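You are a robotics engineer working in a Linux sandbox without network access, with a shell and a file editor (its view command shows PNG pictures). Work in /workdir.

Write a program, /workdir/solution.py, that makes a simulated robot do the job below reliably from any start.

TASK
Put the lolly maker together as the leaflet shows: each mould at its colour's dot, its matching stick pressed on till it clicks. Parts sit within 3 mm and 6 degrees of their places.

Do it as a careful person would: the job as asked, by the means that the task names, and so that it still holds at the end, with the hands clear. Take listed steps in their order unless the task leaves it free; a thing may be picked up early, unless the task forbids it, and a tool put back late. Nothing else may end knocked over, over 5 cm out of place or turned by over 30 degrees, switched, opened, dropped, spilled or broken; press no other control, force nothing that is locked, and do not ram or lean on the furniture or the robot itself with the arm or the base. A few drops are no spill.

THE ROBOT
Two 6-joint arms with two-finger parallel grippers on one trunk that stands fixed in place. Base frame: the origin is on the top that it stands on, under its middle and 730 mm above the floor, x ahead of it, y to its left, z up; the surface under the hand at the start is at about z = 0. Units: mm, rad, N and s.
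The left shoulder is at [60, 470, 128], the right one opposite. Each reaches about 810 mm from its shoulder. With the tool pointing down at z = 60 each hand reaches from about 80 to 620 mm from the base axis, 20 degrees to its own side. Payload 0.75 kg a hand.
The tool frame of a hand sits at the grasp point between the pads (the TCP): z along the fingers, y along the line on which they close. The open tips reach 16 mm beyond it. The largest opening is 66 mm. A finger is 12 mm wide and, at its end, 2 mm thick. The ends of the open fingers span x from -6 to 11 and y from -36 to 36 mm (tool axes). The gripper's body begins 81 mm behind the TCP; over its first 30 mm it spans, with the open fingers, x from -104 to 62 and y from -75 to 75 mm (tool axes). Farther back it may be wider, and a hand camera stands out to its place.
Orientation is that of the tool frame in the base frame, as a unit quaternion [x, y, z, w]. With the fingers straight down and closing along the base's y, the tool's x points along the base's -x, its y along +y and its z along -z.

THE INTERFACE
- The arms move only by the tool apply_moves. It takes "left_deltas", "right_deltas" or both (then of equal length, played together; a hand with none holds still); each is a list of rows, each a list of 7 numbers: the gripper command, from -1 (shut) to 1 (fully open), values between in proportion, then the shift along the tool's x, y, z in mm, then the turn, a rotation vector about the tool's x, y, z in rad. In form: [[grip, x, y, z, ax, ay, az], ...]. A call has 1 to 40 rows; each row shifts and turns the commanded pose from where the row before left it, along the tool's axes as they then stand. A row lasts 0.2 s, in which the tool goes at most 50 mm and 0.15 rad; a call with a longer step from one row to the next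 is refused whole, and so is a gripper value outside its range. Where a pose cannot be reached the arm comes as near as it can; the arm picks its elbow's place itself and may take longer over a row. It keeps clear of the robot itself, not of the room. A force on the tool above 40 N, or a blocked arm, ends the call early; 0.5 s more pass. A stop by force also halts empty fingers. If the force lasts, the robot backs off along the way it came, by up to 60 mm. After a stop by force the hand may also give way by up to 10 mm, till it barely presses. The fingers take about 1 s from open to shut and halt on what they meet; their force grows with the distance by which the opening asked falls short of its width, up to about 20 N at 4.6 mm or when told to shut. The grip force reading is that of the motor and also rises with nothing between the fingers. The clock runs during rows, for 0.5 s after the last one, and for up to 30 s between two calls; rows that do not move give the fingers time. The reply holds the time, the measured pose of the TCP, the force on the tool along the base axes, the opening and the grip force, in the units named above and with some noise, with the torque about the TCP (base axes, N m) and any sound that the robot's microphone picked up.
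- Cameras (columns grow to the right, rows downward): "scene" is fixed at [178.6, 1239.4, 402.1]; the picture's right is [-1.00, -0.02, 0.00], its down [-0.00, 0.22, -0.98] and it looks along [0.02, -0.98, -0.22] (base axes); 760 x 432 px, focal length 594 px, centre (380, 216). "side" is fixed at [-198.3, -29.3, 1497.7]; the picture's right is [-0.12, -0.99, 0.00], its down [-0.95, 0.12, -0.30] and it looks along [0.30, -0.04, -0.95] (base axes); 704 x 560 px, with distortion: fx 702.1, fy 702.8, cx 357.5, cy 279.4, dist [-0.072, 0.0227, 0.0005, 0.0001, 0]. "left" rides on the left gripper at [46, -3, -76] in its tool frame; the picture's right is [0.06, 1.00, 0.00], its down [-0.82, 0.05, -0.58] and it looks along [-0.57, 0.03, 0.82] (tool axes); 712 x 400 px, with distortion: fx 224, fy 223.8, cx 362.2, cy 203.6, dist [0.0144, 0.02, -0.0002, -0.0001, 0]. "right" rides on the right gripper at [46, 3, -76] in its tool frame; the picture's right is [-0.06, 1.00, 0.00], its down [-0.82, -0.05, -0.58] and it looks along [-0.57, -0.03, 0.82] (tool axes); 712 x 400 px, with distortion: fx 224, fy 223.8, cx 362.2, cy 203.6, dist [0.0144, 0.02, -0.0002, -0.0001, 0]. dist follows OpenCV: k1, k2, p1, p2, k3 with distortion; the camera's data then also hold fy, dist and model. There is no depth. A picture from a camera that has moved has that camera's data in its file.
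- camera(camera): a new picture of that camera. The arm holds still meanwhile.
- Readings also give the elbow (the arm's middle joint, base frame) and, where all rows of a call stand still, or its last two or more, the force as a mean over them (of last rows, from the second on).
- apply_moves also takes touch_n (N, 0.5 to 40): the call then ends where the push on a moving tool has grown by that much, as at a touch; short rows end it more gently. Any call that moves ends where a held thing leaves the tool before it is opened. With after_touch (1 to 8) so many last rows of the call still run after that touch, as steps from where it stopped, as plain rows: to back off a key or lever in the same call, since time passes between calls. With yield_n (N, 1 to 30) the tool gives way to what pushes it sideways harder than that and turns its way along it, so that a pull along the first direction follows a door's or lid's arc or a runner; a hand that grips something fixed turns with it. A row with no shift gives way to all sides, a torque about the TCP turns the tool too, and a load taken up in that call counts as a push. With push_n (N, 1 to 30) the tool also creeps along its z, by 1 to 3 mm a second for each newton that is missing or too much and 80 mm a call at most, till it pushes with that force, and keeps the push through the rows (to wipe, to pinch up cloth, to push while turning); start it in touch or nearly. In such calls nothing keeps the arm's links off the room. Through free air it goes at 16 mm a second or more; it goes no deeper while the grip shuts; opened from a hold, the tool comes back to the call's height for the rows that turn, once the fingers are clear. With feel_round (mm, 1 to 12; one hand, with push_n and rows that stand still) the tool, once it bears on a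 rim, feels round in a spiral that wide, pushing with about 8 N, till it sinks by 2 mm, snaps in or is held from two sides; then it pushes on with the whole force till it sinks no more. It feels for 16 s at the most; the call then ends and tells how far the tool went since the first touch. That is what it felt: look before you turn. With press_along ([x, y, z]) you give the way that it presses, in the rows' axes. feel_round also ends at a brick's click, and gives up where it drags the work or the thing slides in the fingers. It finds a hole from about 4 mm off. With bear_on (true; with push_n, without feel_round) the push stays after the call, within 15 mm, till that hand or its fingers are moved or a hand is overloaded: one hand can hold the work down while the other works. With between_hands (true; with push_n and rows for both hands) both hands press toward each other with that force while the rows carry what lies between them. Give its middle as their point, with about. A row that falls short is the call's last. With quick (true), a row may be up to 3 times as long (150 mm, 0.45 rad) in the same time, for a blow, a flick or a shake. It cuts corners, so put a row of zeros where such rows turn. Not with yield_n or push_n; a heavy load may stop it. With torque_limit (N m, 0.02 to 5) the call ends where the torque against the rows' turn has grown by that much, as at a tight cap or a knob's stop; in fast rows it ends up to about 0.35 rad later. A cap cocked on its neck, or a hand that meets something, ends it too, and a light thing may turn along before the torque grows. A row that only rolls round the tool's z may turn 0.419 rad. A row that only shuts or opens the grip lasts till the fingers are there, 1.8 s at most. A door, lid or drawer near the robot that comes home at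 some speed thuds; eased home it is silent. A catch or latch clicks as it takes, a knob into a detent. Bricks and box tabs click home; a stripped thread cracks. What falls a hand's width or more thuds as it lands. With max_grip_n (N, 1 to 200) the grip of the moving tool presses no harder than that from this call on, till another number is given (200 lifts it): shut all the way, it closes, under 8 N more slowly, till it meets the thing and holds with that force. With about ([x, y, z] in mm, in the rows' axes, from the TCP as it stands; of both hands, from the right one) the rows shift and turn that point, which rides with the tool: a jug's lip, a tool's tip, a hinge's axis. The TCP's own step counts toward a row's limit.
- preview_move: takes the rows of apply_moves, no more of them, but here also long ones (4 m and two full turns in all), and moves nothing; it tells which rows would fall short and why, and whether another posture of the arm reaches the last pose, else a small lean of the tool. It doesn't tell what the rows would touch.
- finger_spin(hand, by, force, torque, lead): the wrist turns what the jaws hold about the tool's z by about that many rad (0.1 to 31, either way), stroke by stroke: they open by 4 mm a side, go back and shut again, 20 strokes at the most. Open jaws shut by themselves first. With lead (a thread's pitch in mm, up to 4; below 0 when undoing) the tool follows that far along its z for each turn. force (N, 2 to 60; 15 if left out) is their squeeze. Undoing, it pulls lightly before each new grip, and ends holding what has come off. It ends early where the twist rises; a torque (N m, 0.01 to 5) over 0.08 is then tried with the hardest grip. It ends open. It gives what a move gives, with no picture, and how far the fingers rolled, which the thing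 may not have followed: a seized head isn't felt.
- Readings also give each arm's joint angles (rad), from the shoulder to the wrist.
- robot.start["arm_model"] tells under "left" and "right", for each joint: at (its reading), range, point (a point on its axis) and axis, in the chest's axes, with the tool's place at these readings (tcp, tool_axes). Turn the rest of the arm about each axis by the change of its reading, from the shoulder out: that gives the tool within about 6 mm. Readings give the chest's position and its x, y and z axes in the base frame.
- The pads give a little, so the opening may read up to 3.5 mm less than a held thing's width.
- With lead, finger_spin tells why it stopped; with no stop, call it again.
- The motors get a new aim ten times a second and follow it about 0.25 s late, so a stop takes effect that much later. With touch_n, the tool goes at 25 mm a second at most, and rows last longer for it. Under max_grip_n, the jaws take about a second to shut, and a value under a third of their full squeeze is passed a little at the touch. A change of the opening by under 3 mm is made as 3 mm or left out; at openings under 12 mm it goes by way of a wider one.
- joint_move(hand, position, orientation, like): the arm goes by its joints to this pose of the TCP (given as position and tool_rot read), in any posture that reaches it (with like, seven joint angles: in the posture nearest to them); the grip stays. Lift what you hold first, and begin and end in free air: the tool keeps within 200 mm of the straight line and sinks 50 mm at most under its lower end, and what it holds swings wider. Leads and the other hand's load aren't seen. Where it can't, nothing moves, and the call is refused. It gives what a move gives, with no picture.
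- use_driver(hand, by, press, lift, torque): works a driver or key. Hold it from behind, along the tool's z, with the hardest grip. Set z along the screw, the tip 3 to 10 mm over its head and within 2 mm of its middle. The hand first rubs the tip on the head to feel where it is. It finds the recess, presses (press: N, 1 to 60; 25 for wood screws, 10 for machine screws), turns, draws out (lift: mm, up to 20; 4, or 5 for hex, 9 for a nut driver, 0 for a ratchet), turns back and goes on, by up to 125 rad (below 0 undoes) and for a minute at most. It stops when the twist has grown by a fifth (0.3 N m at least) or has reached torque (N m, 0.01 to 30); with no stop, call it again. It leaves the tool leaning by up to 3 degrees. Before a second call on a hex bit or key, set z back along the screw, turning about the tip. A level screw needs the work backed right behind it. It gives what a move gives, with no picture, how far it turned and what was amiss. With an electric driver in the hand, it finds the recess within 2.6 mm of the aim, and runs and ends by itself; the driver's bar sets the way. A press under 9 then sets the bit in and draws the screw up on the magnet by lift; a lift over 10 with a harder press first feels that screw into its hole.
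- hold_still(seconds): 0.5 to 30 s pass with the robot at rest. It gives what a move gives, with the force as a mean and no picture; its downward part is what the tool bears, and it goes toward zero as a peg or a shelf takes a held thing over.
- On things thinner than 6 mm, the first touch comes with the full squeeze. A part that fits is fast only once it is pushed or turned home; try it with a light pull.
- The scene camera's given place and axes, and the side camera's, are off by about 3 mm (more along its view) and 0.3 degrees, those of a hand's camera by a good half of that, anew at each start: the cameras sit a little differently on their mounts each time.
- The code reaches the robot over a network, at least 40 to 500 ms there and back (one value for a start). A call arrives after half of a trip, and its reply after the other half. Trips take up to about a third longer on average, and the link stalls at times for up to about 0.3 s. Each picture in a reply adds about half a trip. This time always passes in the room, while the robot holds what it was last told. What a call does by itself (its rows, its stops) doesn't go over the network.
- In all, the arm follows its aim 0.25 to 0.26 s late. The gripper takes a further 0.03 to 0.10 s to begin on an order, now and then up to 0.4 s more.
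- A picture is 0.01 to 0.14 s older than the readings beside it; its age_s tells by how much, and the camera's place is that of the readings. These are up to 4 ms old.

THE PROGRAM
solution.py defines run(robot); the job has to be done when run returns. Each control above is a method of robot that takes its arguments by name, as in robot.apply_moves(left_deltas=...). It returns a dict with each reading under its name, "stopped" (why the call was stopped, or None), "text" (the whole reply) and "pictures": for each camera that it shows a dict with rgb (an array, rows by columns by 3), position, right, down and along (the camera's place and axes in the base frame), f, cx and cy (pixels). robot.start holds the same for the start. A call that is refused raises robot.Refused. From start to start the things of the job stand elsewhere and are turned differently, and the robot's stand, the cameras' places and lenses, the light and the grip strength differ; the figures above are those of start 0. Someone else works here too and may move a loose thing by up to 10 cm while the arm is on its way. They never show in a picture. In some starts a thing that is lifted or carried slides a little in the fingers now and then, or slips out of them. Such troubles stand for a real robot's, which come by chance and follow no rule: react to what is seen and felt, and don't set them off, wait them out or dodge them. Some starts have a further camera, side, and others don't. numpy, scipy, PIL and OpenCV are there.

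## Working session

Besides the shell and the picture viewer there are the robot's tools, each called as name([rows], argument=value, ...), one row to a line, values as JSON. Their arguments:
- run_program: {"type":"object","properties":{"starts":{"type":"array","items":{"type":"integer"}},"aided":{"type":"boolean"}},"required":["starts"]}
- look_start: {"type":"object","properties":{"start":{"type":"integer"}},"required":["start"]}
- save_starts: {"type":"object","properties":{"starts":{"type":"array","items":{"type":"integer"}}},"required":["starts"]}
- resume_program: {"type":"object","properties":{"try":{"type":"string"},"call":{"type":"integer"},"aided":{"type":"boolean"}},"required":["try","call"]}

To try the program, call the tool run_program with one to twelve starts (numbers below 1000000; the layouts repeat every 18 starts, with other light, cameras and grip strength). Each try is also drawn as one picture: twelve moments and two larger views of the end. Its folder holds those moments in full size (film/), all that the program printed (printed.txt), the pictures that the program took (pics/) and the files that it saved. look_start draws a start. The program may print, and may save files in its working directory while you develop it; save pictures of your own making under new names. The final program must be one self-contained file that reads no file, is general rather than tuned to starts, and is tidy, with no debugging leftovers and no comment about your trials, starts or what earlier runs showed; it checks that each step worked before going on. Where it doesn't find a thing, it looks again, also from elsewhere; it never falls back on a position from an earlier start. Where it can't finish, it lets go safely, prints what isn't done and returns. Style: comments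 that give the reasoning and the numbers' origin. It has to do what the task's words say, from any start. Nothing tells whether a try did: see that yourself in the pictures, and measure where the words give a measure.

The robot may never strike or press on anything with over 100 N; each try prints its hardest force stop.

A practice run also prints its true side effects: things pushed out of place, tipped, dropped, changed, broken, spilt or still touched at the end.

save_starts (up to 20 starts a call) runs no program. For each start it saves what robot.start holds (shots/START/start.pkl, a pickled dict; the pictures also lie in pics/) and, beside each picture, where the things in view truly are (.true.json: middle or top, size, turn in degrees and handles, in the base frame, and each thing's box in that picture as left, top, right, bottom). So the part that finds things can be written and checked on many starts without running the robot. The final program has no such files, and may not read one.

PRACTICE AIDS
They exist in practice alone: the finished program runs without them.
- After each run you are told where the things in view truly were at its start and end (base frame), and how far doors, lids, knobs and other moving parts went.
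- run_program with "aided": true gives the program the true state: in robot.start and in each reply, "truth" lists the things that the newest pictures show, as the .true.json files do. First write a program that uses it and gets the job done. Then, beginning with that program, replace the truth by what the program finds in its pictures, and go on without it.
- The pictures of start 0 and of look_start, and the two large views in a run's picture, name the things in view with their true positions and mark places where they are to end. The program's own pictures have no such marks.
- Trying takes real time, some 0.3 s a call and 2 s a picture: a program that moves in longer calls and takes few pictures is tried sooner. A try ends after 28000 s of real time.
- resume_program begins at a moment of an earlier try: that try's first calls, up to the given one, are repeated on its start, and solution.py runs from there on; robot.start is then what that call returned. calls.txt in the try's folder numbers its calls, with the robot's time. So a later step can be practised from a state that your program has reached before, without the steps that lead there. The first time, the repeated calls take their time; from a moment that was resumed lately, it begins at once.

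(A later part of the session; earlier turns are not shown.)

```bash
cd /workdir && ls && cat src/40_arm.py src/55_plan.py
```

```text
build.sh
dev
pics
runs
shots
solution.py
src
start0
v
# ------------------------------------------------------------------------------------------------
# Moving an arm.
# ------------------------------------------------------------------------------------------------

WIDE_OPEN = 66.0
# Friction leaves each joint short of its command. Reading less command, as measured: first after
# the reading has grown, then after it has fallen. The shoulder's grows as the upper arm leans out.
LAG = np.array([[-2.5, -1, -1, -3, -3.5, -3], [2.5, 27, 15, 3, 3.5, 3]]) / 1000
LAG_BY_LEAN = np.array([[0, 6, 0, 0, 0, 0], [0, 27, 0, 0, 0, 0]]) / 1000
# Joints slip in steps of some 3 mrad, so errors under these aren't worth turning round for.
SLACK = np.array([1.2, 4, 2, 2, 2, 3]) / 1000
# In free air friction makes the upward force read up to 10 N, so more than this is a touch.
BEARING = 13.0


class Setback(Exception):
    """A step didn't go as meant; it can be begun again from a new look."""


class Arm(Kinematics):
    def __init__(self, robot, side):
        super().__init__(robot.start, side)
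        self.robot, self.asked_opening = robot, WIDE_OPEN
        self.drift, self.falling = np.zeros(6), np.zeros(6, int)
        self.sign = 1 if side == "left" else -1
        # The part in the fingers, its pose in the tool frame, and the sounds of the part last gone for.
        self.load, self.held, self.sounds = None, None, []
        self.take_in(robot.start)
        self.command, self.command_known = self.joints, False

    def call(self, control, **arguments):
        try:
            reply = getattr(self.robot, control)(**arguments)
        except self.robot.Refused as refusal:
            self.command_known = False
            raise Setback(f"the robot refused a call: {refusal}") from None
        if reply.get("heard"):
            self.sounds.append(str(reply["heard"]))
        return reply

    def take_in(self, reply):
        self.reply = reply
        # The left arm's waist and its two rolling joints count the other way round.
        signs = [-self.sign, 1, 1, -self.sign, 1, -self.sign]
        self.joints = np.delete(reply[f"{self.side}_joint angles"], 2) * signs
        self.opening = reply[f"{self.side}_opening"]
        self.force = np.array(reply[f"{self.side}_ft_force"])

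    def pose(self):
        return self.tool(self.joints)

    def look(self):
        return View(self, self.call("camera", camera=self.side)["pictures"][self.side], self.opening)

    def play(self, commands, **options):
        """Sends the command through a list of postures, one row for each."""
        rows = []
        for command in commands:
            step = difference(inv(forward(self.command)) @ forward(command), np.eye(4))
            rows.append([2 * self.asked_opening / WIDE_OPEN - 1, *step.tolist()])
            self.command = command
        for first in range(0, len(rows), 40):
            self.take_in(self.call("apply_moves", **{f"{self.side}_deltas": rows[first:first + 40]}, **options))
            if self.reply["stopped"] or "out of reach" in self.reply["text"]:
                # From then on the robot commands about the pose that it measures.
                self.command, self.command_known = self.joints, False
                raise Setback(self.reply["stopped"] or "the arm is in its own way")

    def renew_command(self):
        """Rows are relative to the command; a joint move, made in free air, sets that exactly."""
        if not self.command_known:
            self.command = self.joints
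            tool = self.shoulder @ forward(self.command)
            self.take_in(self.call("joint_move", hand=self.side, position=tool[:3, 3].tolist(),
                                   orientation=Rotation.from_matrix(tool[:3, :3]).as_quat().tolist(),
                                   like=self.reply[f"{self.side}_joint angles"]))
            self.command_known = True

    def lag(self, q):
        return (LAG + LAG_BY_LEAN * np.sin(q[1] + CRANK))[self.falling, range(6)] + self.drift

    def move(self, postures, pace):
        """Goes through postures at pace mm a row, leading each joint by its lag."""
        aims, at = [self.command], self.joints
        for q in postures:
            falling = (q < at).astype(int)
            moving = np.abs(q - at) > np.where(falling == self.falling, 0.001, SLACK)
            turning = moving & (falling != self.falling)
            self.falling = np.where(moving, falling, self.falling)
            if turning.any() and np.abs(q - at).max() > 0.01:
                # Taking up the slack first makes all joints set off together.
                aims.append(np.where(turning, at - self.lag(at), aims[-1]))
            aims.append(np.where(moving, q - self.lag(q), aims[-1]))
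            at = np.where(moving, q, at)
        self.play([command for start, end in zip(aims, aims[1:]) for command in between(start, end, pace)])
        # The lags also drift by up to 15 mrad. What a touch holds back says nothing about that.
        if self.force[2] < BEARING:
            self.drift = np.clip(self.drift + 0.6 * moving * np.clip(self.joints - at, -0.01, 0.01), -0.015, 0.015)

    def line(self, target, pace=12):
        """Takes the tool straight to a pose."""
        start = self.pose()
        gap = difference(target, start)
        count = int(max(norm(gap[:3]) / 20, norm(gap[3:]) / 0.1)) + 1
        postures = [self.solve(nudged(start, gap * (k + 1) / count)) for k in range(count)]
        if postures[-1] is None:
            raise Setback("the pose is out of reach")
        self.move([q for q in postures if q is not None], pace)

    def farthest(self, tool, way, most):
        """A pose shifted along a direction by most, or by as much of it as is within reach."""
        shifted = [shift(*distance * way) @ tool for distance in np.arange(most, 0, -5)]
        return next((one for one in shifted if self.solve(one) is not None), tool)

    def back_off(self, way, most):
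        self.line(self.farthest(self.pose(), way, most), 10)

    def settle(self, target, points=((0, 0, 12),), sideways=0.8, height=2.5):
        """Goes to a pose, and corrects till points of the tool frame are at their places."""
        for tries in range(12):
            self.line(target)
            error = (apply(self.pose(), points) - apply(target, points)) / (1 + 0.06 * tries)
            near = norm(error[:, :2], axis=1).max() < sideways and np.abs(error[:, 2]).max() < height
            if near or self.force[2] > BEARING:
                break
        LOG("settle", tries, np.round(error * (1 + 0.06 * tries), 1).tolist())

    def feel(self, target, way, distances):
        """Comes to a pose along a direction, stopping at these distances from it, till it bears on
        something. Returns how far short of the pose it ends."""
        for distance in distances:
            if self.force[2] > BEARING:
                break
            self.line(shift(*-distance * way) @ target)
        return (target - self.pose())[:3, 3] @ way

    def relax(self):
        """Takes off a push, which would make the hand spring forward as the fingers open."""
        self.play(between(self.command, self.joints - self.lag(self.joints), 10))

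    def set_fingers(self, opening, **options):
        self.asked_opening = opening
        self.play([self.command] * 3, **options)


def between(start, end, pace):
    """Evenly spaced postures up to end, within pace mm and well within a row's 0.15 rad."""
    tools = np.array([forward(q) for q in np.linspace(start, end, 9)])
    length = norm(np.diff(tools[:, :3, 3], axis=0), axis=1).max()
    angle = max(norm(difference(b, a)[3:]) for a, b in zip(tools, tools[1:]))
    count = int(8 * max(length / pace, angle / 0.12)) + 1
    return list(np.linspace(start, end, count + 1)[1:])



# ------------------------------------------------------------------------------------------------
# Choosing how to take a part and where to put it. One pick and put is a leg. A part that no leg
# brings to its place is first set down where the other hand, or another grasp, can go on with it.
# ------------------------------------------------------------------------------------------------

# A grasp's pose is the tool's in the part's frame. Its drop is how far above its place the part is
# let go, and nan if the part can't be brought to its place in that grasp.
Grasp = namedtuple("Grasp", "pose width opening cost drop")
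Leg = namedtuple("Leg", "cost arm grasp goal final")
NO_LEG = Leg(np.inf, None, None, None, False)
# The hand comes and goes along its fingers, from this far back; the camera then sees past them.
STANDOFF = 75.0


def grasps(shape, point, widths, closings, tilts, depths, cost, drop=0.0):
    """Grasps at a point of a part, where it has round ends and these widths along x and y.

    The fingers close at an angle from y, are tilted about that line from straight above, and reach
    one of the depths past the point. Grasps in which the hand would hit the part are left out.
    """
    room = Room(shape.points, lambda points: -np.inf)
    for closing, tilt, depth, flip in itertools.product(closings, tilts, depths, (np.eye(4), HALF_TURN)):
        # The pads' middle is 3 mm along the tool's x, their end 16 mm along its z.
        tool = (shift(*point) @ turn("z", closing * DEG) @ DOWN @ turn("y", tilt * DEG)
                @ flip @ shift(-3, 0, depth - 16))
        width = widths[0] + (widths[1] - widths[0]) * np.cos(closing * DEG)
        opening = min(width + 12, WIDE_OPEN)
        if min(room.round_hand(tool, gap) for gap in (width + 4, opening)) > 1:
            yield Grasp(tool, width, opening, cost + min(abs(tilt), 45) / 15 + 0.3 * (max(depths) - depth), drop)


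def both_ways(*angles):
    return sorted({sign * angle for angle in angles for sign in (1, -1)})


# Fingers close on the flat sides or on the round ends. Closing askew holds less well, but lets the
# hand lean away from something tall that a part has fallen beside.
SIDES, ENDS, ASKEW = (90,), (0,), both_ways(15, 30)
MOUTH, HANDLE, CAP, BLADE = (26.9, 42.9), (12, 24), (32.8, 48.8), (4, 13)
GRASPS = {
    # The fingers go into two rings and hold the one between, so the long frame can't see-saw.
    "frame": [grasp for k in (0, 1, -1) for grasp in grasps(
        FRAME, (PITCH * k, 0, 28), (59.4, 59.4), SIDES, both_ways(0, 15, 30, 45), (9,), 8 * abs(k))],
    "mould": [*grasps(MOULD, (0, 0, 66), MOUTH, SIDES, both_ways(0, 15, 30), (12,), 0),
              *grasps(MOULD, (0, 0, 66), MOUTH, ENDS, both_ways(0, 15, 30, 45, 60, 75, 90), (10, 7), 2),
              *grasps(MOULD, (0, 0, 66), MOUTH, both_ways(12, 20), both_ways(60, 90), (5, 2.5), 12, np.nan),
              *grasps(MOULD, (0, 0, 25), (24.6, 40.6), ENDS, both_ways(90, 115, 135), (8,), 8, np.nan),
              *grasps(MOULD, (0, 0, 40), (26.3, 42.3), both_ways(12, 20), both_ways(90, 120), (5, 2.5), 14, np.nan)],
    # Only a hand that comes along a stick can press it home. One that comes from the side leaves it
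    # in its mould at a height at which the hand still clears the other moulds.
    "stick": [*grasps(STICK, (0, 0, 14), HANDLE, SIDES, both_ways(0, 15, 30), (8,), 0),
              *grasps(STICK, (0, 0, 14), HANDLE, ENDS, both_ways(0, 15, 30), (8,), 2),
              *grasps(STICK, (0, 0, 16), HANDLE, ENDS, both_ways(45, 57, 63, 70, 77), (7, 5.5, 4), 3, 16),
              *grasps(STICK, (0, 0, 24), HANDLE, ENDS, both_ways(90, 105), (6, 4), 3, 16),
              *grasps(STICK, (0, 0, 31), HANDLE, ENDS, both_ways(108, 120), (5,), 5, np.nan),
              *grasps(STICK, (0, 0, 2), CAP, ENDS, both_ways(75, 90, 108, 120, 135), (8,), 7, np.nan),
              *grasps(STICK, (0, 0, 2), CAP, ASKEW, both_ways(75, 108, 135), (8, 6), 14, np.nan),
              *grasps(STICK, (0, 0, 14), HANDLE, ASKEW, both_ways(75, 100), (6,), 14, np.nan),
              *[grasp for z, cost in ((-18, 2), (-28, 2), (-42, 4)) for grasp in grasps(
                  STICK, (0, 0, z), BLADE, ENDS, both_ways(75, 90, 105, 120, 135), (11, 7), cost, np.nan)],
              *grasps(STICK, (0, 0, -22), BLADE, ASKEW, both_ways(75, 105, 135), (10, 7), 12, np.nan)]}


def strain(q):
    """What a posture costs. A straight elbow follows sluggishly, and under 0.8 rad its friction alone
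    reads as nearly the 40 N at which the robot stops. A wrist joint near its end has no play left.
    With the elbow folded, preview_move finds the hand in the way of the arm's own turret, 100 mm
    under the shoulder, once the two are within about 195 mm."""
    if q is None:
        return np.inf
    play = np.minimum(q - LOWEST, HIGHEST - q)[3:].min()
    turret = norm(apply(forward(q), (0, 0, -45)) + 100 * UP) if q[2] > 2.2 else np.inf
    return np.maximum([1 - q[2], 0.8 - q[2], 0.3 - play, 200 - turret], 0) @ [10, 25, 10, 1.5]


def distrust(alike):
    """What it costs to try the same again; the first failure may have been mere chance."""
    return sum(alike) ** 3


def handling(arm, grasp, place, room, rise):
    """What it costs to take or leave a part at a place, lifting or lowering it by rise."""
    tool = place @ grasp.pose
    way = [tool, tool @ shift(z=-25), tool @ shift(z=-STANDOFF), shift(z=25) @ tool, shift(z=rise) @ tool]
    if any(arm.solve(stop) is None for stop in way):
        return np.inf
    gap = AMPLE
    for stop in way:
        gap = min(gap, room.round_hand(stop, grasp.opening))
        if gap < 1:
            return np.inf
    return strain(arm.solve(tool)) + 12 / gap


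def resting_places(thing, attitude, room, floor):
    """Poses in which a part could be set down on free floor, each with what its crowding costs."""
    footprint = np.unique(np.round(apply(attitude, thing.shape.points) * [0.125, 0.125, 0]), axis=0) * 8
    for x, y, heading in itertools.product(range(120, 451, 30), range(-420, 301, 30), range(0, 360, 30)):
        place = flat_pose(x, y, heading * DEG)
        # The trays' rims are among the things that it has to keep off.
        gap = room.round_load(apply(place, footprint) + [0, 0, TRAY_RIM])
        if gap > 15:
            again = distrust(norm(tool[:2, 3] - (x, y)) < 50 for _, tool in thing.tried)
            yield 60 / gap + abs(y) / 300 + again, shift(z=floor(place[None, :3, 3])[0]) @ place @ attitude


def stopover(thing, scene, attitude, starts, ends):
    """The best leg to a resting place: one of the starts puts it there, one of the ends takes it on."""
    room, bare = scene.room(thing), Room(np.zeros((0, 3)), lambda points: 0)
    stages = [[leg for leg in legs if bare.round_hand(attitude @ leg.grasp.pose, leg.grasp.opening) > 1][:12]
              for legs in (starts, ends) if legs]
    places = []
    for crowding, place in resting_places(thing, attitude, room, scene.floor) if all(stages) else ():
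        # Postures are quick to judge, and give a least cost by which to spare most clearance checks.
        least = crowding + sum(min(leg.cost + strain(leg.arm.solve(place @ leg.grasp.pose)) for leg in legs)
                               for legs in stages)
        places.append((least, crowding, place))
    best = NO_LEG
    for least, crowding, place in sorted(places, key=lambda one: one[0])[:150]:
        if least < best.cost:
            first, *onward = [cheapest(leg._replace(cost=leg.cost + handling(leg.arm, leg.grasp, place, room, 60))
                                       for leg in legs) for legs in stages]
            cost = crowding + first.cost + sum(leg.cost for leg in onward)
            best = cheapest([best, Leg(cost, first.arm, first.grasp, place, False)])
    return best


def cheapest(legs):
    return min(legs, key=lambda leg: leg.cost, default=NO_LEG)


def plan(thing, arms, scene, reluctance):
    """The next leg for a part; a stopover is chosen only if it saves more than reluctance."""
    def again(arm, tool):
        return distrust(other is arm and norm(difference(tool, before) / spread(20, 20, 20, 22, 22, 22)) < 1
                        for other, before in thing.tried)

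    room, home = scene.room(thing), scene.home(thing)
    # A part that is already on its way in needs no lift, and a stick then needs a hand that can press.
    inside = scene.at_home(thing)
    way_in = 12 if inside else WAY_IN[thing.kind] + 10
    starts, ends, direct = [], [], []
    for arm, grasp in itertools.product(arms, GRASPS[thing.kind]):
        start = (grasp.cost + again(arm, thing.place @ grasp.pose)
                 + handling(arm, grasp, thing.place, room, 12 if inside else 70))
        starts.append(Leg(start, arm, grasp, None, False))
        if grasp.drop == 0 or (grasp.drop > 0 and not inside):
            final = []
            for goal in (shift(z=grasp.drop) @ home @ way for way in (np.eye(4), HALF_TURN)):
                # The camera has the dots in sight only from their own side of the base.
                behind = apply(inv(home) @ goal @ grasp.pose, arm.mount[:3, 3])[1] > 0
                if not inside or goal[:3, 0] @ thing.place[:3, 0] > 0:
                    end = handling(arm, grasp, goal, room, way_in - grasp.drop) + grasp.drop / 4 + 3 * behind
                    final.append(Leg(end if inside else end + again(arm, goal @ grasp.pose), arm, grasp, goal, True))
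            leg = cheapest(final)
            ends.append(leg._replace(cost=leg.cost + grasp.cost))
            direct.append(leg._replace(cost=leg.cost + start))
    starts, ends = ([leg for leg in sorted(legs, key=lambda leg: leg.cost) if leg.cost < np.inf]
                    for legs in (starts, ends))
    if not starts or not ends:
        raise Setback(f"no hand can {'reach the place of' if starts else 'take'} the {thing.name}")
    best = cheapest(direct)
    if best.cost < (np.inf if inside else starts[0].cost + ends[0].cost + reluctance):
        return best
    # Where no one stopover will do, a part is at least brought out into the open.
    usual, tilted, _ = ATTITUDES[thing.kind]
    for attitude, onward in ((usual, ends), (tilted, ends), (usual, [])):
        relay = stopover(thing, scene, attitude, starts, onward)
        best = cheapest([best, relay._replace(cost=relay.cost + reluctance)])
        if best.cost < np.inf:
            return best
    raise Setback(f"there is no way to bring the {thing.name} to its place")
```

```bash
cd /workdir && cat src/60_job.py
```

```text
# ------------------------------------------------------------------------------------------------
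# The job.
# ------------------------------------------------------------------------------------------------

# The points of each part that have to find their way in.
LEADING = {"frame": [(-POST, 0, 0), (POST, 0, 0)], "mould": [(0, 0, 0)], "stick": [(0, 0, -7)]}
# Other first guesses for a fit: where a part may have rolled to, how a stick leans if its plug has
# landed on the mould's rim, and how a part may have slid in the fingers.
SMALL_SHIFTS = [sign * 7 * axis for axis in np.eye(6)[2::-1] for sign in (1, -1)]
LEANS = [spread(x, y, 8, -1.15 * y, 1.15 * x, 0) for x, y in ((0, 15), (0, -15), (8, 0), (-8, 0))]
SLIDES = [spread(x, 0, z, 0, angle, 0) for x, z in ((0, 0), (0, 6), (5, 0), (-5, 0), (0, 12))
          for angle in (0, 12, -12, 25, -25)][1:]


class Job:
    def __init__(self, robot):
        self.arms = [Arm(robot, "right"), Arm(robot, "left")]
        self.scene, self.calibrated = Scene(), False
        self.random = np.random.default_rng(0)
        # While a part is in the fingers: the leg that would put it back.
        self.way_back = None

    # ---- Getting about ----

    def detours(self, arm, goal):
        """Pairs of postures by which to go to a goal, from the straight way to ever wider ones."""
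        def raised(q, lift):
            # Straight up, and by leaning the shoulder back, which goes at any reach.
            over = arm.solve(shift(z=400 * lift) @ arm.tool(q)) if lift else None
            return [np.maximum(q - [0, lift, 0, 0, 0, 0], LOWEST)] + [over] * (over is not None)

        for lifts in sorted(itertools.product((0, 0.1, 0.22, 0.4), repeat=2), key=sum):
            yield from itertools.product(raised(arm.joints, lifts[0]), raised(goal, lifts[1]))
        # Round the robot's pole, or out of a corner, a way has to be found by chance.
        for width in np.linspace(0.1, 0.4, 200):
            steps = width * self.random.normal([0, -0.7, -0.3, 0, 0, 0], [0.7, 0.7, 0.7, 1, 1, 1], (2, 6))
            yield np.clip(steps + [arm.joints, goal], LOWEST, HIGHEST)

    def route(self, arm, goal):
        """The postures by which an arm and its load get through free air to a goal."""
        room = self.scene.room(arm.load)

        def gap(q):
            tool = arm.tool(q)
            gap = room.round_hand(tool, arm.opening)
            if arm.load:
                points = apply(tool @ arm.held, arm.load.shape.points[::7])
                gap = min(gap, room.round_load(points), np.min(points[:, 2] - room.floor(points)))
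            return gap

        ends = [(arm.tool(q)[:3, 3], gap(q)) for q in (arm.joints, goal)]
        best, best_spare = None, -np.inf
        for count, (first, last) in enumerate(self.detours(arm, goal)):
            corners = [arm.joints, first, last, goal]
            way = [q for a, b in zip(corners, corners[1:]) for q in between(a, b, 15)]
            gaps = np.array([gap(q) for q in way])
            # The room asked for grows from what the two ends have; 25 mm are wished for, 8 needed.
            asked = np.min([0.8 * end_gap + 0.12 * norm([arm.tool(q)[:3, 3] - end for q in way], axis=1)
                            for end, end_gap in ends], axis=0)
            spare = np.min(gaps - np.minimum(asked, 25))
            if spare > best_spare and np.min(gaps - np.minimum(asked, 8)) > -3:
                best, best_spare = corners, spare
            # The longer the search takes, the less it insists.
            if best_spare > -1 - max(count - 40, 0):
                break
        if best is None:
            raise Setback("there is no clear way")
        return [b for a, b in zip(best, best[1:]) if np.any(a != b)] or [goal]

    def travel(self, arm, goal):
        if goal is None:
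            raise Setback("the pose is out of reach")
        arm.renew_command()
        arm.move(self.route(arm, goal), 35)
        if np.abs(arm.joints - goal).max() > 0.05:
            arm.command_known = False
            raise Setback("the arm didn't get where it was sent")

    def park(self, arm):
        parked = arm.solve(shift(300, 480 * arm.sign, 260) @ DOWN)
        if np.abs(parked - arm.joints).max() > 0.1:
            self.travel(arm, parked)

    def make_way_for(self, arm):
        self.park(self.arms[1 - self.arms.index(arm)])

    def look_from(self, arm, posture):
        """A picture is of use even if the arm stops short of the posture, as it tells its own place."""
        with suppress(Setback):
            self.travel(arm, posture)
        return arm.look()

    # ---- Calibrating ----

    @staticmethod
    def high_postures(arm, point, distances):
        """Postures from which a point is seen, with the hand clear of whatever may stand on the table."""
        # Within 200 mm of its own shoulder's axis the hand gets in the arm's way.
        return np.array([q for distance in distances for q, _ in arm.viewpoints(point, distance)
                         if UNSEEN.round_hand(arm.tool(q), WIDE_OPEN) >= AMPLE and norm(forward(q)[:2, 3]) > 200])

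    def sweep(self, arm, from_elsewhere):
        """Pictures of an arm's half of the table, from the middle outward."""
        self.make_way_for(arm)
        stops = [(195, -25), (245, -8), (335, -5), (370, 15)]
        for y in (0, 200, 400, 600) if from_elsewhere else (90, 300, 510):
            for x, lean in stops:
                if from_elsewhere:
                    postures = self.high_postures(arm, (2 * x - 280, y * arm.sign, 20), (270, 340))
                    posture = self.random.choice(postures) if len(postures) else arm.joints
                else:
                    posture = arm.solve(shift(x, y * arm.sign, 225) @ turn("y", -lean * DEG) @ DOWN)
                yield self.look_from(arm, posture)
            stops.reverse()

    def first_sight_of_base(self):
        """Reads the dots' order; returns the base's rough pose."""
        for from_elsewhere, arm in itertools.product((False, True), self.arms):
            for view in self.sweep(arm, from_elsewhere):
                order, slots, pixels = dots_in(view, list(itertools.permutations(HUES)))
                if len(slots) == 5:
                    # A row reads the same from either end, but the plate lies on one side of it only.
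                    sides = [base_at(view, s, pixels) for s in (slots, 4 - slots)]
                    white = [view.shows("white", apply(side, DOT_PLACES + [0, 25, 0])) for side in sides]
                    if all(seen.sum() > 1 for _, seen in white):
                        side = int(np.argmax([np.median(values[seen]) for values, seen in white]))
                        self.scene.set_order(order[::-1] if side else order)
                        return sides[side]
        raise Setback("the base isn't in sight")

    def calibrate(self):
        """Finds the arms' errors from pictures of the base's dots, taken in very unlike postures."""
        for arm in self.arms:
            arm.set_errors(np.zeros(18))
        base, sightings = self.first_sight_of_base(), []
        right, left = self.arms
        # The first arm looks again at the end, which would show if the base was moved meanwhile.
        for arm, count in ((right, 9), (left, 9), (right, 2)):
            self.make_way_for(arm)
            postures = self.high_postures(arm, apply(base, DOT_PLACES[2]), (230, 280, 340))
            chosen = [view.joints for view, _, _ in sightings if view.arm is arm] or [arm.joints]
            tour = []
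            for _ in range(count):
                unlike = norm((postures[:, None] - (chosen + tour)) * [3, 2, 2, 1, 1.5, 0.7], axis=2).min(1)
                tour.append(postures[np.argmax(unlike)])
            while tour:
                view = self.look_from(arm, tour.pop(int(np.argmin(norm(np.array(tour) - arm.joints, axis=1)))))
                _, slots, pixels = dots_in(view, [self.scene.order])
                if len(slots):
                    sightings.append((view, slots, pixels))
        misses = self.adjust(base, sightings)
        LOG("cal", {a.side: a.errors.copy() for a in self.arms}, misses)
        fewest = min(sum(view.arm is arm for view, _, _ in sightings) for arm in self.arms)
        if fewest < 5 or np.sum(misses > 1.5) > 1:
            raise Setback("the pictures of the base don't agree")
        self.calibrated = True

    def adjust(self, base, sightings):
        """Fits both arms' errors and the base's pose; returns how far each picture is off, in pixels."""
        def residuals(numbers):
            for arm, errors in zip(self.arms, numbers[3:].reshape(2, 18)):
                arm.set_errors(errors * SPREAD)
            self.scene.base.place = base @ flat_pose(*(numbers[:3] * [20, 20, 0.05]))
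            dots, rows = apply(self.scene.base.place, DOT_PLACES), []
            for view, slots, pixels in sightings:
                view.camera = view.arm.tool(view.joints) @ view.arm.mount
                rows.append((view.project(dots[slots]) - pixels).ravel())
            return rows

        # A dot's middle is good to about 0.3 pixels.
        best = least_squares(lambda numbers: np.r_[np.concatenate(residuals(numbers)) / 0.3, numbers[3:]],
                             np.zeros(39), loss="soft_l1", f_scale=2)
        return np.array([np.abs(row).max() for row in residuals(best.x)])

    # ---- Looking ----

    def survey(self):
        """Finds everything on the table anew, looking from other places while something is missing."""
        scene, views = self.scene, []
        for from_elsewhere in (False, True, True):
            views += [view for arm in self.arms for view in self.sweep(arm, from_elsewhere)]
            scene.find_fixtures(views)
            if scene.find_base(views):
                scene.find_parts(views)
                LOG("survey", {t.name: t.place for t in scene.others()}, [t.name for t in scene.parts() if t.place is None])
                if all(thing.place is not None for thing in scene.parts()):
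                    break
        scene.review()

    def measure(self, thing, view, doubt, reach=8):
        """Corrects a thing's pose by a picture, which has to show it about there."""
        steps = (LEANS if thing.kind == "stick" and self.scene.at_home(thing) else []) + SMALL_SHIFTS
        place, in_sight, share = self.scene.fit_near(thing, [view], thing.place, doubt,
                                                     thing.place @ shift(*thing.shape.middle), steps, reach)
        if in_sight > 15:
            thing.place = place if share >= 0.55 else None
            if thing.place is None:
                raise Setback(f"the {thing.name} isn't where it was expected")

    def measure_load(self, arm, view, slides=SLIDES):
        """Corrects the pose of the part in the fingers. The pads leave it free along x and z and about y."""
        thing = arm.load
        thing.place, _, share = self.scene.fit_near(thing, [view], view.tool @ arm.held, spread(2, 0.7, 2, 1.5, 4, 3),
                                                    view.tool, slides, 8)
        if share < 0.5:
            raise Setback(f"the {thing.name} doesn't sit in the fingers as it did")
        arm.held = inv(view.tool) @ thing.place

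    def measure_base(self, view):
        """Corrects the base's pose by its dots, and checks by them and its moulds that it wasn't moved."""
        scene = self.scene
        place, in_sight, share = scene.fit(scene.base, [view], scene.base.place, spread(3, 3, 0.5, 0.1, 0.1, 2),
                                           pivot=shift(*apply(scene.base.place, DOT_PLACES[2])), reach=8)
        if in_sight > 25 and share > 0.6:
            scene.move_base(place)
            return
        fits = [scene.fit(mould, [view], mould.place, spread(2, 2, 2, 2, 2, 2)) for mould in scene.moulds if mould.seated]
        if max([in_sight] + [fit[1] for fit in fits]) > 25 and not any(fit[1] > 15 and fit[2] > 0.6 for fit in fits):
            raise Setback("the base isn't where it was")

    # ---- Handling ----

    def stand_off(self, arm, thing, grasp):
        """Goes to where the hand sets out from for a grasp, and returns that pose."""
        self.make_way_for(arm)
        arm.asked_opening = grasp.opening
        standoff = thing.place @ grasp.pose @ shift(z=-STANDOFF)
        self.travel(arm, arm.solve(standoff))
        return standoff

    def take(self, arm, thing, grasp):
        """Comes to a part along the fingers, measuring it twice on the way, and grips it."""
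        thing.tried.append((arm, thing.place @ grasp.pose))
        for listener in self.arms:
            listener.sounds = thing.sounds
        standoff = self.stand_off(arm, thing, grasp)
        self.measure(thing, arm.look(), spread(3, 3, 3, 4, 4, 4))
        if self.scene.room(thing).round_hand(thing.place @ grasp.pose, grasp.opening) < -2:
            raise Setback(f"the {thing.name} lies so that the hand has no room")
        try:
            arm.settle(thing.place @ grasp.pose @ shift(z=-28), sideways=1.5)
            self.measure(thing, arm.look(), spread(1.5, 1.5, 1.5, 2, 2, 2), reach=5)
            tool = thing.place @ grasp.pose
            if arm.feel(tool, tool[:3, 2], (21, 14, 8, 3)) > 10:
                raise Setback(f"something holds up the fingers on their way to the {thing.name}")
            arm.settle(tool, sideways=1.2, height=1.2)
            arm.set_fingers(0)
            # The pads give by up to 3.5 mm.
            if not -5 < arm.opening - grasp.width < 3:
                raise Setback(f"the fingers didn't close on the {thing.name} as meant")
        except Setback:
            arm.set_fingers(grasp.opening)
            arm.line(standoff)
            raise
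        self.way_back = Leg(0, arm, grasp, thing.place, False)
        arm.load, arm.held = thing, inv(arm.pose()) @ thing.place
        # The pads have brought it to their middle.
        arm.held = shift(y=-apply(arm.held, grasp.pose[:3, 3])[1]) @ arm.held

    def bring_over(self, arm, goal, height):
        """Carries the part in the fingers to about that height over a goal."""
        self.travel(arm, arm.solve(arm.farthest(goal @ inv(arm.held), UP, height)))

    def set_down(self, arm, goal, height):
        """Lowers the part in the fingers, by feel from that height on, till it rests."""
        tool = goal @ inv(arm.held)
        arm.settle(shift(z=height) @ tool, sideways=1.5)
        if arm.feel(tool, -UP, [*np.arange(height - 6, 6, -6), 4, 2, 0, -2, -4, -6]) > 11:
            raise Setback(f"the {arm.load.name} didn't come down to the table")

    def put_in(self, leg, inside):
        """Lowers the part in the fingers into its place, trying anew if it catches."""
        arm, thing, scene = leg.arm, leg.arm.load, self.scene
        on_base = inv(scene.base.place) @ leg.goal
        way_in = 4 if inside else WAY_IN[thing.kind] - leg.grasp.drop

        def tool(rise=0):
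            return shift(z=rise) @ scene.base.place @ on_base @ inv(arm.held)

        def measure(slides):
            view = arm.look()
            self.measure_load(arm, view, slides)
            self.measure_base(view)

        if inside and thing.kind == "stick" and (thing.clicked() or thing.distance(scene.home(thing))[0] < 8):
            # Its plug is in the mould, which guides it better than the little that shows of it could.
            self.measure_base(arm.look())
            arm.settle(tool(max((arm.pose() - tool())[2, 3], 2)), apply(arm.held, LEADING["stick"]), 2.5)
            self.press(arm, tool())
            return
        # The edges behind a part can pass for its own, so a big slide is looked for only after it
        # has been carried or has caught on something.
        measure(() if inside else SLIDES)
        for caught in range(4):
            arm.settle(tool(way_in + 7), sideways=2)
            measure(SLIDES if caught else ())
            leading = apply(arm.held, LEADING[thing.kind])
            arm.settle(tool(way_in + 4), leading, 1.0 if thing.kind == "frame" else 1.3)
            if thing.kind != "stick":
                short = arm.feel(tool(), -UP, [*np.arange(way_in - 1, 3, -6), 2, 0, -2, -4, -6, -8, -10])
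                LOG("short", round(short, 1), arm.force)
                if short < 4.5:
                    return
            # Over its last 30 mm a stick rubs in its mould and would lift it, so from there it only goes on.
            elif arm.feel(tool(), -UP, np.arange(way_in, 12 - leg.grasp.drop, -6)) + leg.grasp.drop < 45:
                if not leg.grasp.drop:
                    self.press(arm, tool())
                return
            LOG("retry")
            arm.line(shift(z=way_in + 7 - (arm.pose() - tool())[2, 3]) @ arm.pose(), 6)
        raise Setback(f"the {thing.name} doesn't go down to its place")

    @staticmethod
    def press(arm, tool):
        """Presses a stick on, a little harder with each step, till it clicks."""
        def height():
            return (arm.pose() - tool)[2, 3]

        aims = np.r_[np.arange(height() - 4, 11, -4), 9, 7, 5, np.arange(3, -30, -1.5)]
        for aim in aims[aims < height() + 2]:
            # A push fit takes up to 25 N, friction reads as 7 more, and the robot stops at 40.
            if (arm.load.clicked() and height() < 3) or arm.force[2] > 33 or norm(arm.force) > 37:
                break
            if aim == 9:
                arm.settle(shift(z=aim) @ tool, apply(arm.held, LEADING["stick"]), 1.0, 5)
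            else:
                arm.line(shift(z=aim) @ tool)
        arm.load.silent_presses += not arm.load.clicked()
        LOG("press", arm.load.clicked(), aim, (arm.pose() - tool)[:3, 3], arm.force)

    @staticmethod
    def release(arm, grasp):
        thing, arm.load = arm.load, None
        thing.place = arm.pose() @ arm.held
        arm.relax()
        arm.set_fingers(grasp.opening)
        arm.back_off(-arm.pose()[:3, 2], STANDOFF)

    def do_leg(self, thing, leg):
        arm, scene = leg.arm, self.scene
        inside = scene.at_home(thing) and leg.final
        self.take(arm, thing, leg.grasp)
        if not inside:
            thing.tried.append((arm, leg.goal @ leg.grasp.pose))
            thing.sounds.clear()
            arm.back_off(UP, 80)
            self.measure_load(arm, arm.look())
            self.bring_over(arm, leg.goal, WAY_IN[thing.kind] - leg.grasp.drop + 50 if leg.final else 60)
        if leg.final:
            self.put_in(leg, inside)
        else:
            self.measure_load(arm, arm.look())
            self.set_down(arm, leg.goal, 14)
        self.release(arm, leg.grasp)
        if leg.final and leg.grasp.drop:
            # It may have fallen onto the rim or have stayed as it was; the next look will tell.
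            thing.place = shift(z=10) @ scene.home(thing)
        else:
            self.check(thing, arm.look())

    def check(self, thing, view):
        """Measures a part that has been let go, and notes whether it sits in its place."""
        thing.seated = False
        self.measure(thing, view, spread(3, 3, 3, 5, 5, 6))
        distance, angle = thing.distance(self.scene.home(thing))
        LOG("seated", round(distance, 1), round(angle, 1))
        # A stick that is all the way down, and takes two full presses in silence, has clicked unheard.
        fast = thing.kind != "stick" or thing.clicked() or (thing.silent_presses > 1 and distance < 3)
        # The look is good to 3 mm and a degree. Posts and rings hold a part that is down and straight
        # to within 1.5 mm, so the angle is what tells.
        thing.seated = fast and distance < 6 and angle < 5

    def bring_home(self, thing):
        if thing.place is None:
            raise Setback(f"the {thing.name} isn't in sight")
        for legs in range(6):
            leg = plan(thing, self.arms, self.scene, 4 + 6 * legs)
            LOG("leg", thing.name, leg)
            self.do_leg(thing, leg)
            if thing.seated:
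                return
        raise Setback(f"the {thing.name} doesn't get to its place")

    def inspect(self):
        """Looks closely at each stick once more, as the work beside it may have jogged its mould."""
        for stick in self.scene.sticks:
            leg = plan(stick, self.arms, self.scene, 0)
            LOG("inspect", stick.name)
            self.stand_off(leg.arm, stick, leg.grasp)
            view = leg.arm.look()
            self.measure_base(view)
            self.check(stick, view)

    # ---- Recovering ----

    def free_hand(self, arm):
        """Gets a hand empty and up. A part that it holds is left in its place or goes back."""
        thing, leg = arm.load, self.way_back
        if thing:
            thing.place = arm.pose() @ arm.held
            if arm.opening < leg.grasp.width - 6:
                thing.place, arm.load = None, None
                arm.set_fingers(leg.grasp.opening)
            elif self.scene.at_home(thing):
                self.release(arm, leg.grasp)
        if arm.pose()[2, 3] < 200:
            arm.back_off(UP, 80)
        if arm.load:
            try:
                # That is high enough for a stick that came out of a holder.
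                self.bring_over(arm, leg.goal, 110)
                self.set_down(arm, leg.goal, 72)
            finally:
                self.release(arm, leg.grasp)
        arm.asked_opening = WIDE_OPEN

    def run(self):
        """Each round begins with a look at everything; the job is done when that finds all in place."""
        for _ in range(25):
            try:
                for arm in self.arms:
                    self.free_hand(arm)
                if not self.calibrated:
                    self.calibrate()
                self.survey()
                if all(thing.seated for thing in self.scene.parts()):
                    self.inspect()
                missing = [thing for thing in self.scene.parts() if not thing.seated]
                if not missing:
                    break
                for thing in missing:
                    self.bring_home(thing)
            # Pictures with nothing of use in them can leave a calculation without data.
            except (Setback, ValueError, IndexError, cv2.error) as setback:
                LOG("setback", str(setback))
                print(f"Looking again, as {setback}.")
        for arm in self.arms:
            with suppress(Setback):
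                self.free_hand(arm)
                self.park(arm)
        missing = [thing.name for thing in self.scene.parts() if not thing.seated]
        print(f"Not in place: {', '.join(missing)}." if missing else "The lolly maker is put together.")


def run(robot):
    Job(robot).run()
```

```bash
cd /workdir && cat src/25_kin.py
```

```text
# ------------------------------------------------------------------------------------------------
# An arm's kinematics and calibration.
# ------------------------------------------------------------------------------------------------

# From arm_model: the elbow's place from the shoulder, the forearm, and from the wrist to the TCP.
ELBOW, FOREARM, HAND = (59.5, 0, 300.0), 300.0, 199.7
UPPER_ARM, CRANK = norm(ELBOW), np.arctan2(ELBOW[0], ELBOW[2])
# The hand cameras' nominal places in the tool frame: position, then rotation vector.
MOUNTS = {"left": (46.88, -2.41, -75.65, -0.4903, -0.4609, 1.4601),
          "right": (47.00, 3.57, -75.50, -0.4690, -0.4983, 1.5748)}
# How far off the calibration's numbers may be: six joint zeros, the arm's foot, the camera's mount.
SPREAD = np.r_[[1.5 * DEG] * 3, [3 * DEG] * 3, [3] * 3, [0.5 * DEG] * 3, [2] * 3, [0.25 * DEG] * 3]
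# The joints' ranges, narrowed so that the elbow never straightens and the wrist never flips: any
# straight way between two such postures can then be followed.
LOWEST = np.array([-2.0, -1.6, 0.55, -2.3, 0.3, -2.9])
HIGHEST = np.array([2.0, 1.15, 2.75, 2.3, 2.1, 2.9])


def forward(q):
    """The tool's pose from the shoulder, for the joints in the order in which they are built."""
    return (turn("z", q[0]) @ turn("y", q[1]) @ shift(*ELBOW) @ turn("y", q[2]) @ shift(z=FOREARM)
            @ turn("z", q[3]) @ turn("y", q[4]) @ shift(z=HAND) @ turn("z", q[5]))


def inverse(tool):
    """The joints for a pose from the shoulder, elbow up and wrist unflipped; None beyond reach."""
    wrist = tool[:3, 3] - HAND * tool[:3, 2]
    bend = (wrist @ wrist - UPPER_ARM ** 2 - FOREARM ** 2) / (2 * UPPER_ARM * FOREARM)
    if abs(bend) > 1:
        return None
    bend = np.arccos(bend)
    lean = (np.arctan2(np.hypot(wrist[0], wrist[1]), wrist[2])
            - np.arctan2(FOREARM * np.sin(bend), UPPER_ARM + FOREARM * np.cos(bend)))
    waist = np.arctan2(wrist[1], wrist[0])
    rest = (turn("z", waist) @ turn("y", lean + bend)).T @ tool
    return np.array([waist, lean - CRANK, bend + CRANK, np.arctan2(rest[1, 2], rest[0, 2]),
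                     np.arccos(np.clip(rest[2, 2], -1, 1)), np.arctan2(rest[2, 1], -rest[2, 0])])


class Kinematics:
    """Turns joint readings into true poses and back."""

    def __init__(self, start, side):
        self.side = side
        self.shoulder = shift(*np.round(np.add(start["chest position"], start["arm_model"][side]["point"][1])))
        self.set_errors(np.zeros(18))

    def set_errors(self, errors):
        self.errors = errors
        self.foot = self.shoulder @ twist(errors[6:12])
        self.from_foot = inv(self.foot)
        self.mount = twist(errors[12:]) @ twist(MOUNTS[self.side])

    def tool(self, q):
        return self.foot @ forward(q + self.errors[:6])

    def solve(self, tool):
        """The readings at which the tool truly has this pose; None if the arm shouldn't go there."""
        q = inverse(self.from_foot @ tool)
        if q is not None:
            q = q - self.errors[:6]
            if np.all((LOWEST < q) & (q < HIGHEST)):
                return q
        return None

    def viewpoints(self, point, distance):
        """Postures from which the camera sees a point well, each with the way from it to the camera."""
        # 12 degrees off the fingers' direction lies in the part of the picture that they leave free.
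        aimed = inv(shift(*self.mount[:3, 3]) @ turn("y", -12 * DEG) @ shift(z=distance))
        leans = [(0, 0), *itertools.product((22 * DEG, 44 * DEG), np.arange(8) * 45 * DEG)]
        for (lean, heading), spin in itertools.product(leans, np.arange(8) * 45 * DEG):
            sight = shift(*point) @ turn("z", heading) @ turn("y", lean) @ turn("z", spin) @ DOWN
            q = self.solve(sight @ aimed)
            if q is not None:
                yield q, -sight[:3, 2]

    def joints_at_camera(self, camera):
        """A picture's given pose tells the joints more finely than their rounded readings do."""
        axes = Rotation.from_matrix(camera[:3, :3]).as_matrix()
        return inverse(inv(self.shoulder) @ pose(axes, camera[:3, 3]) @ inv(twist(MOUNTS[self.side])))
```

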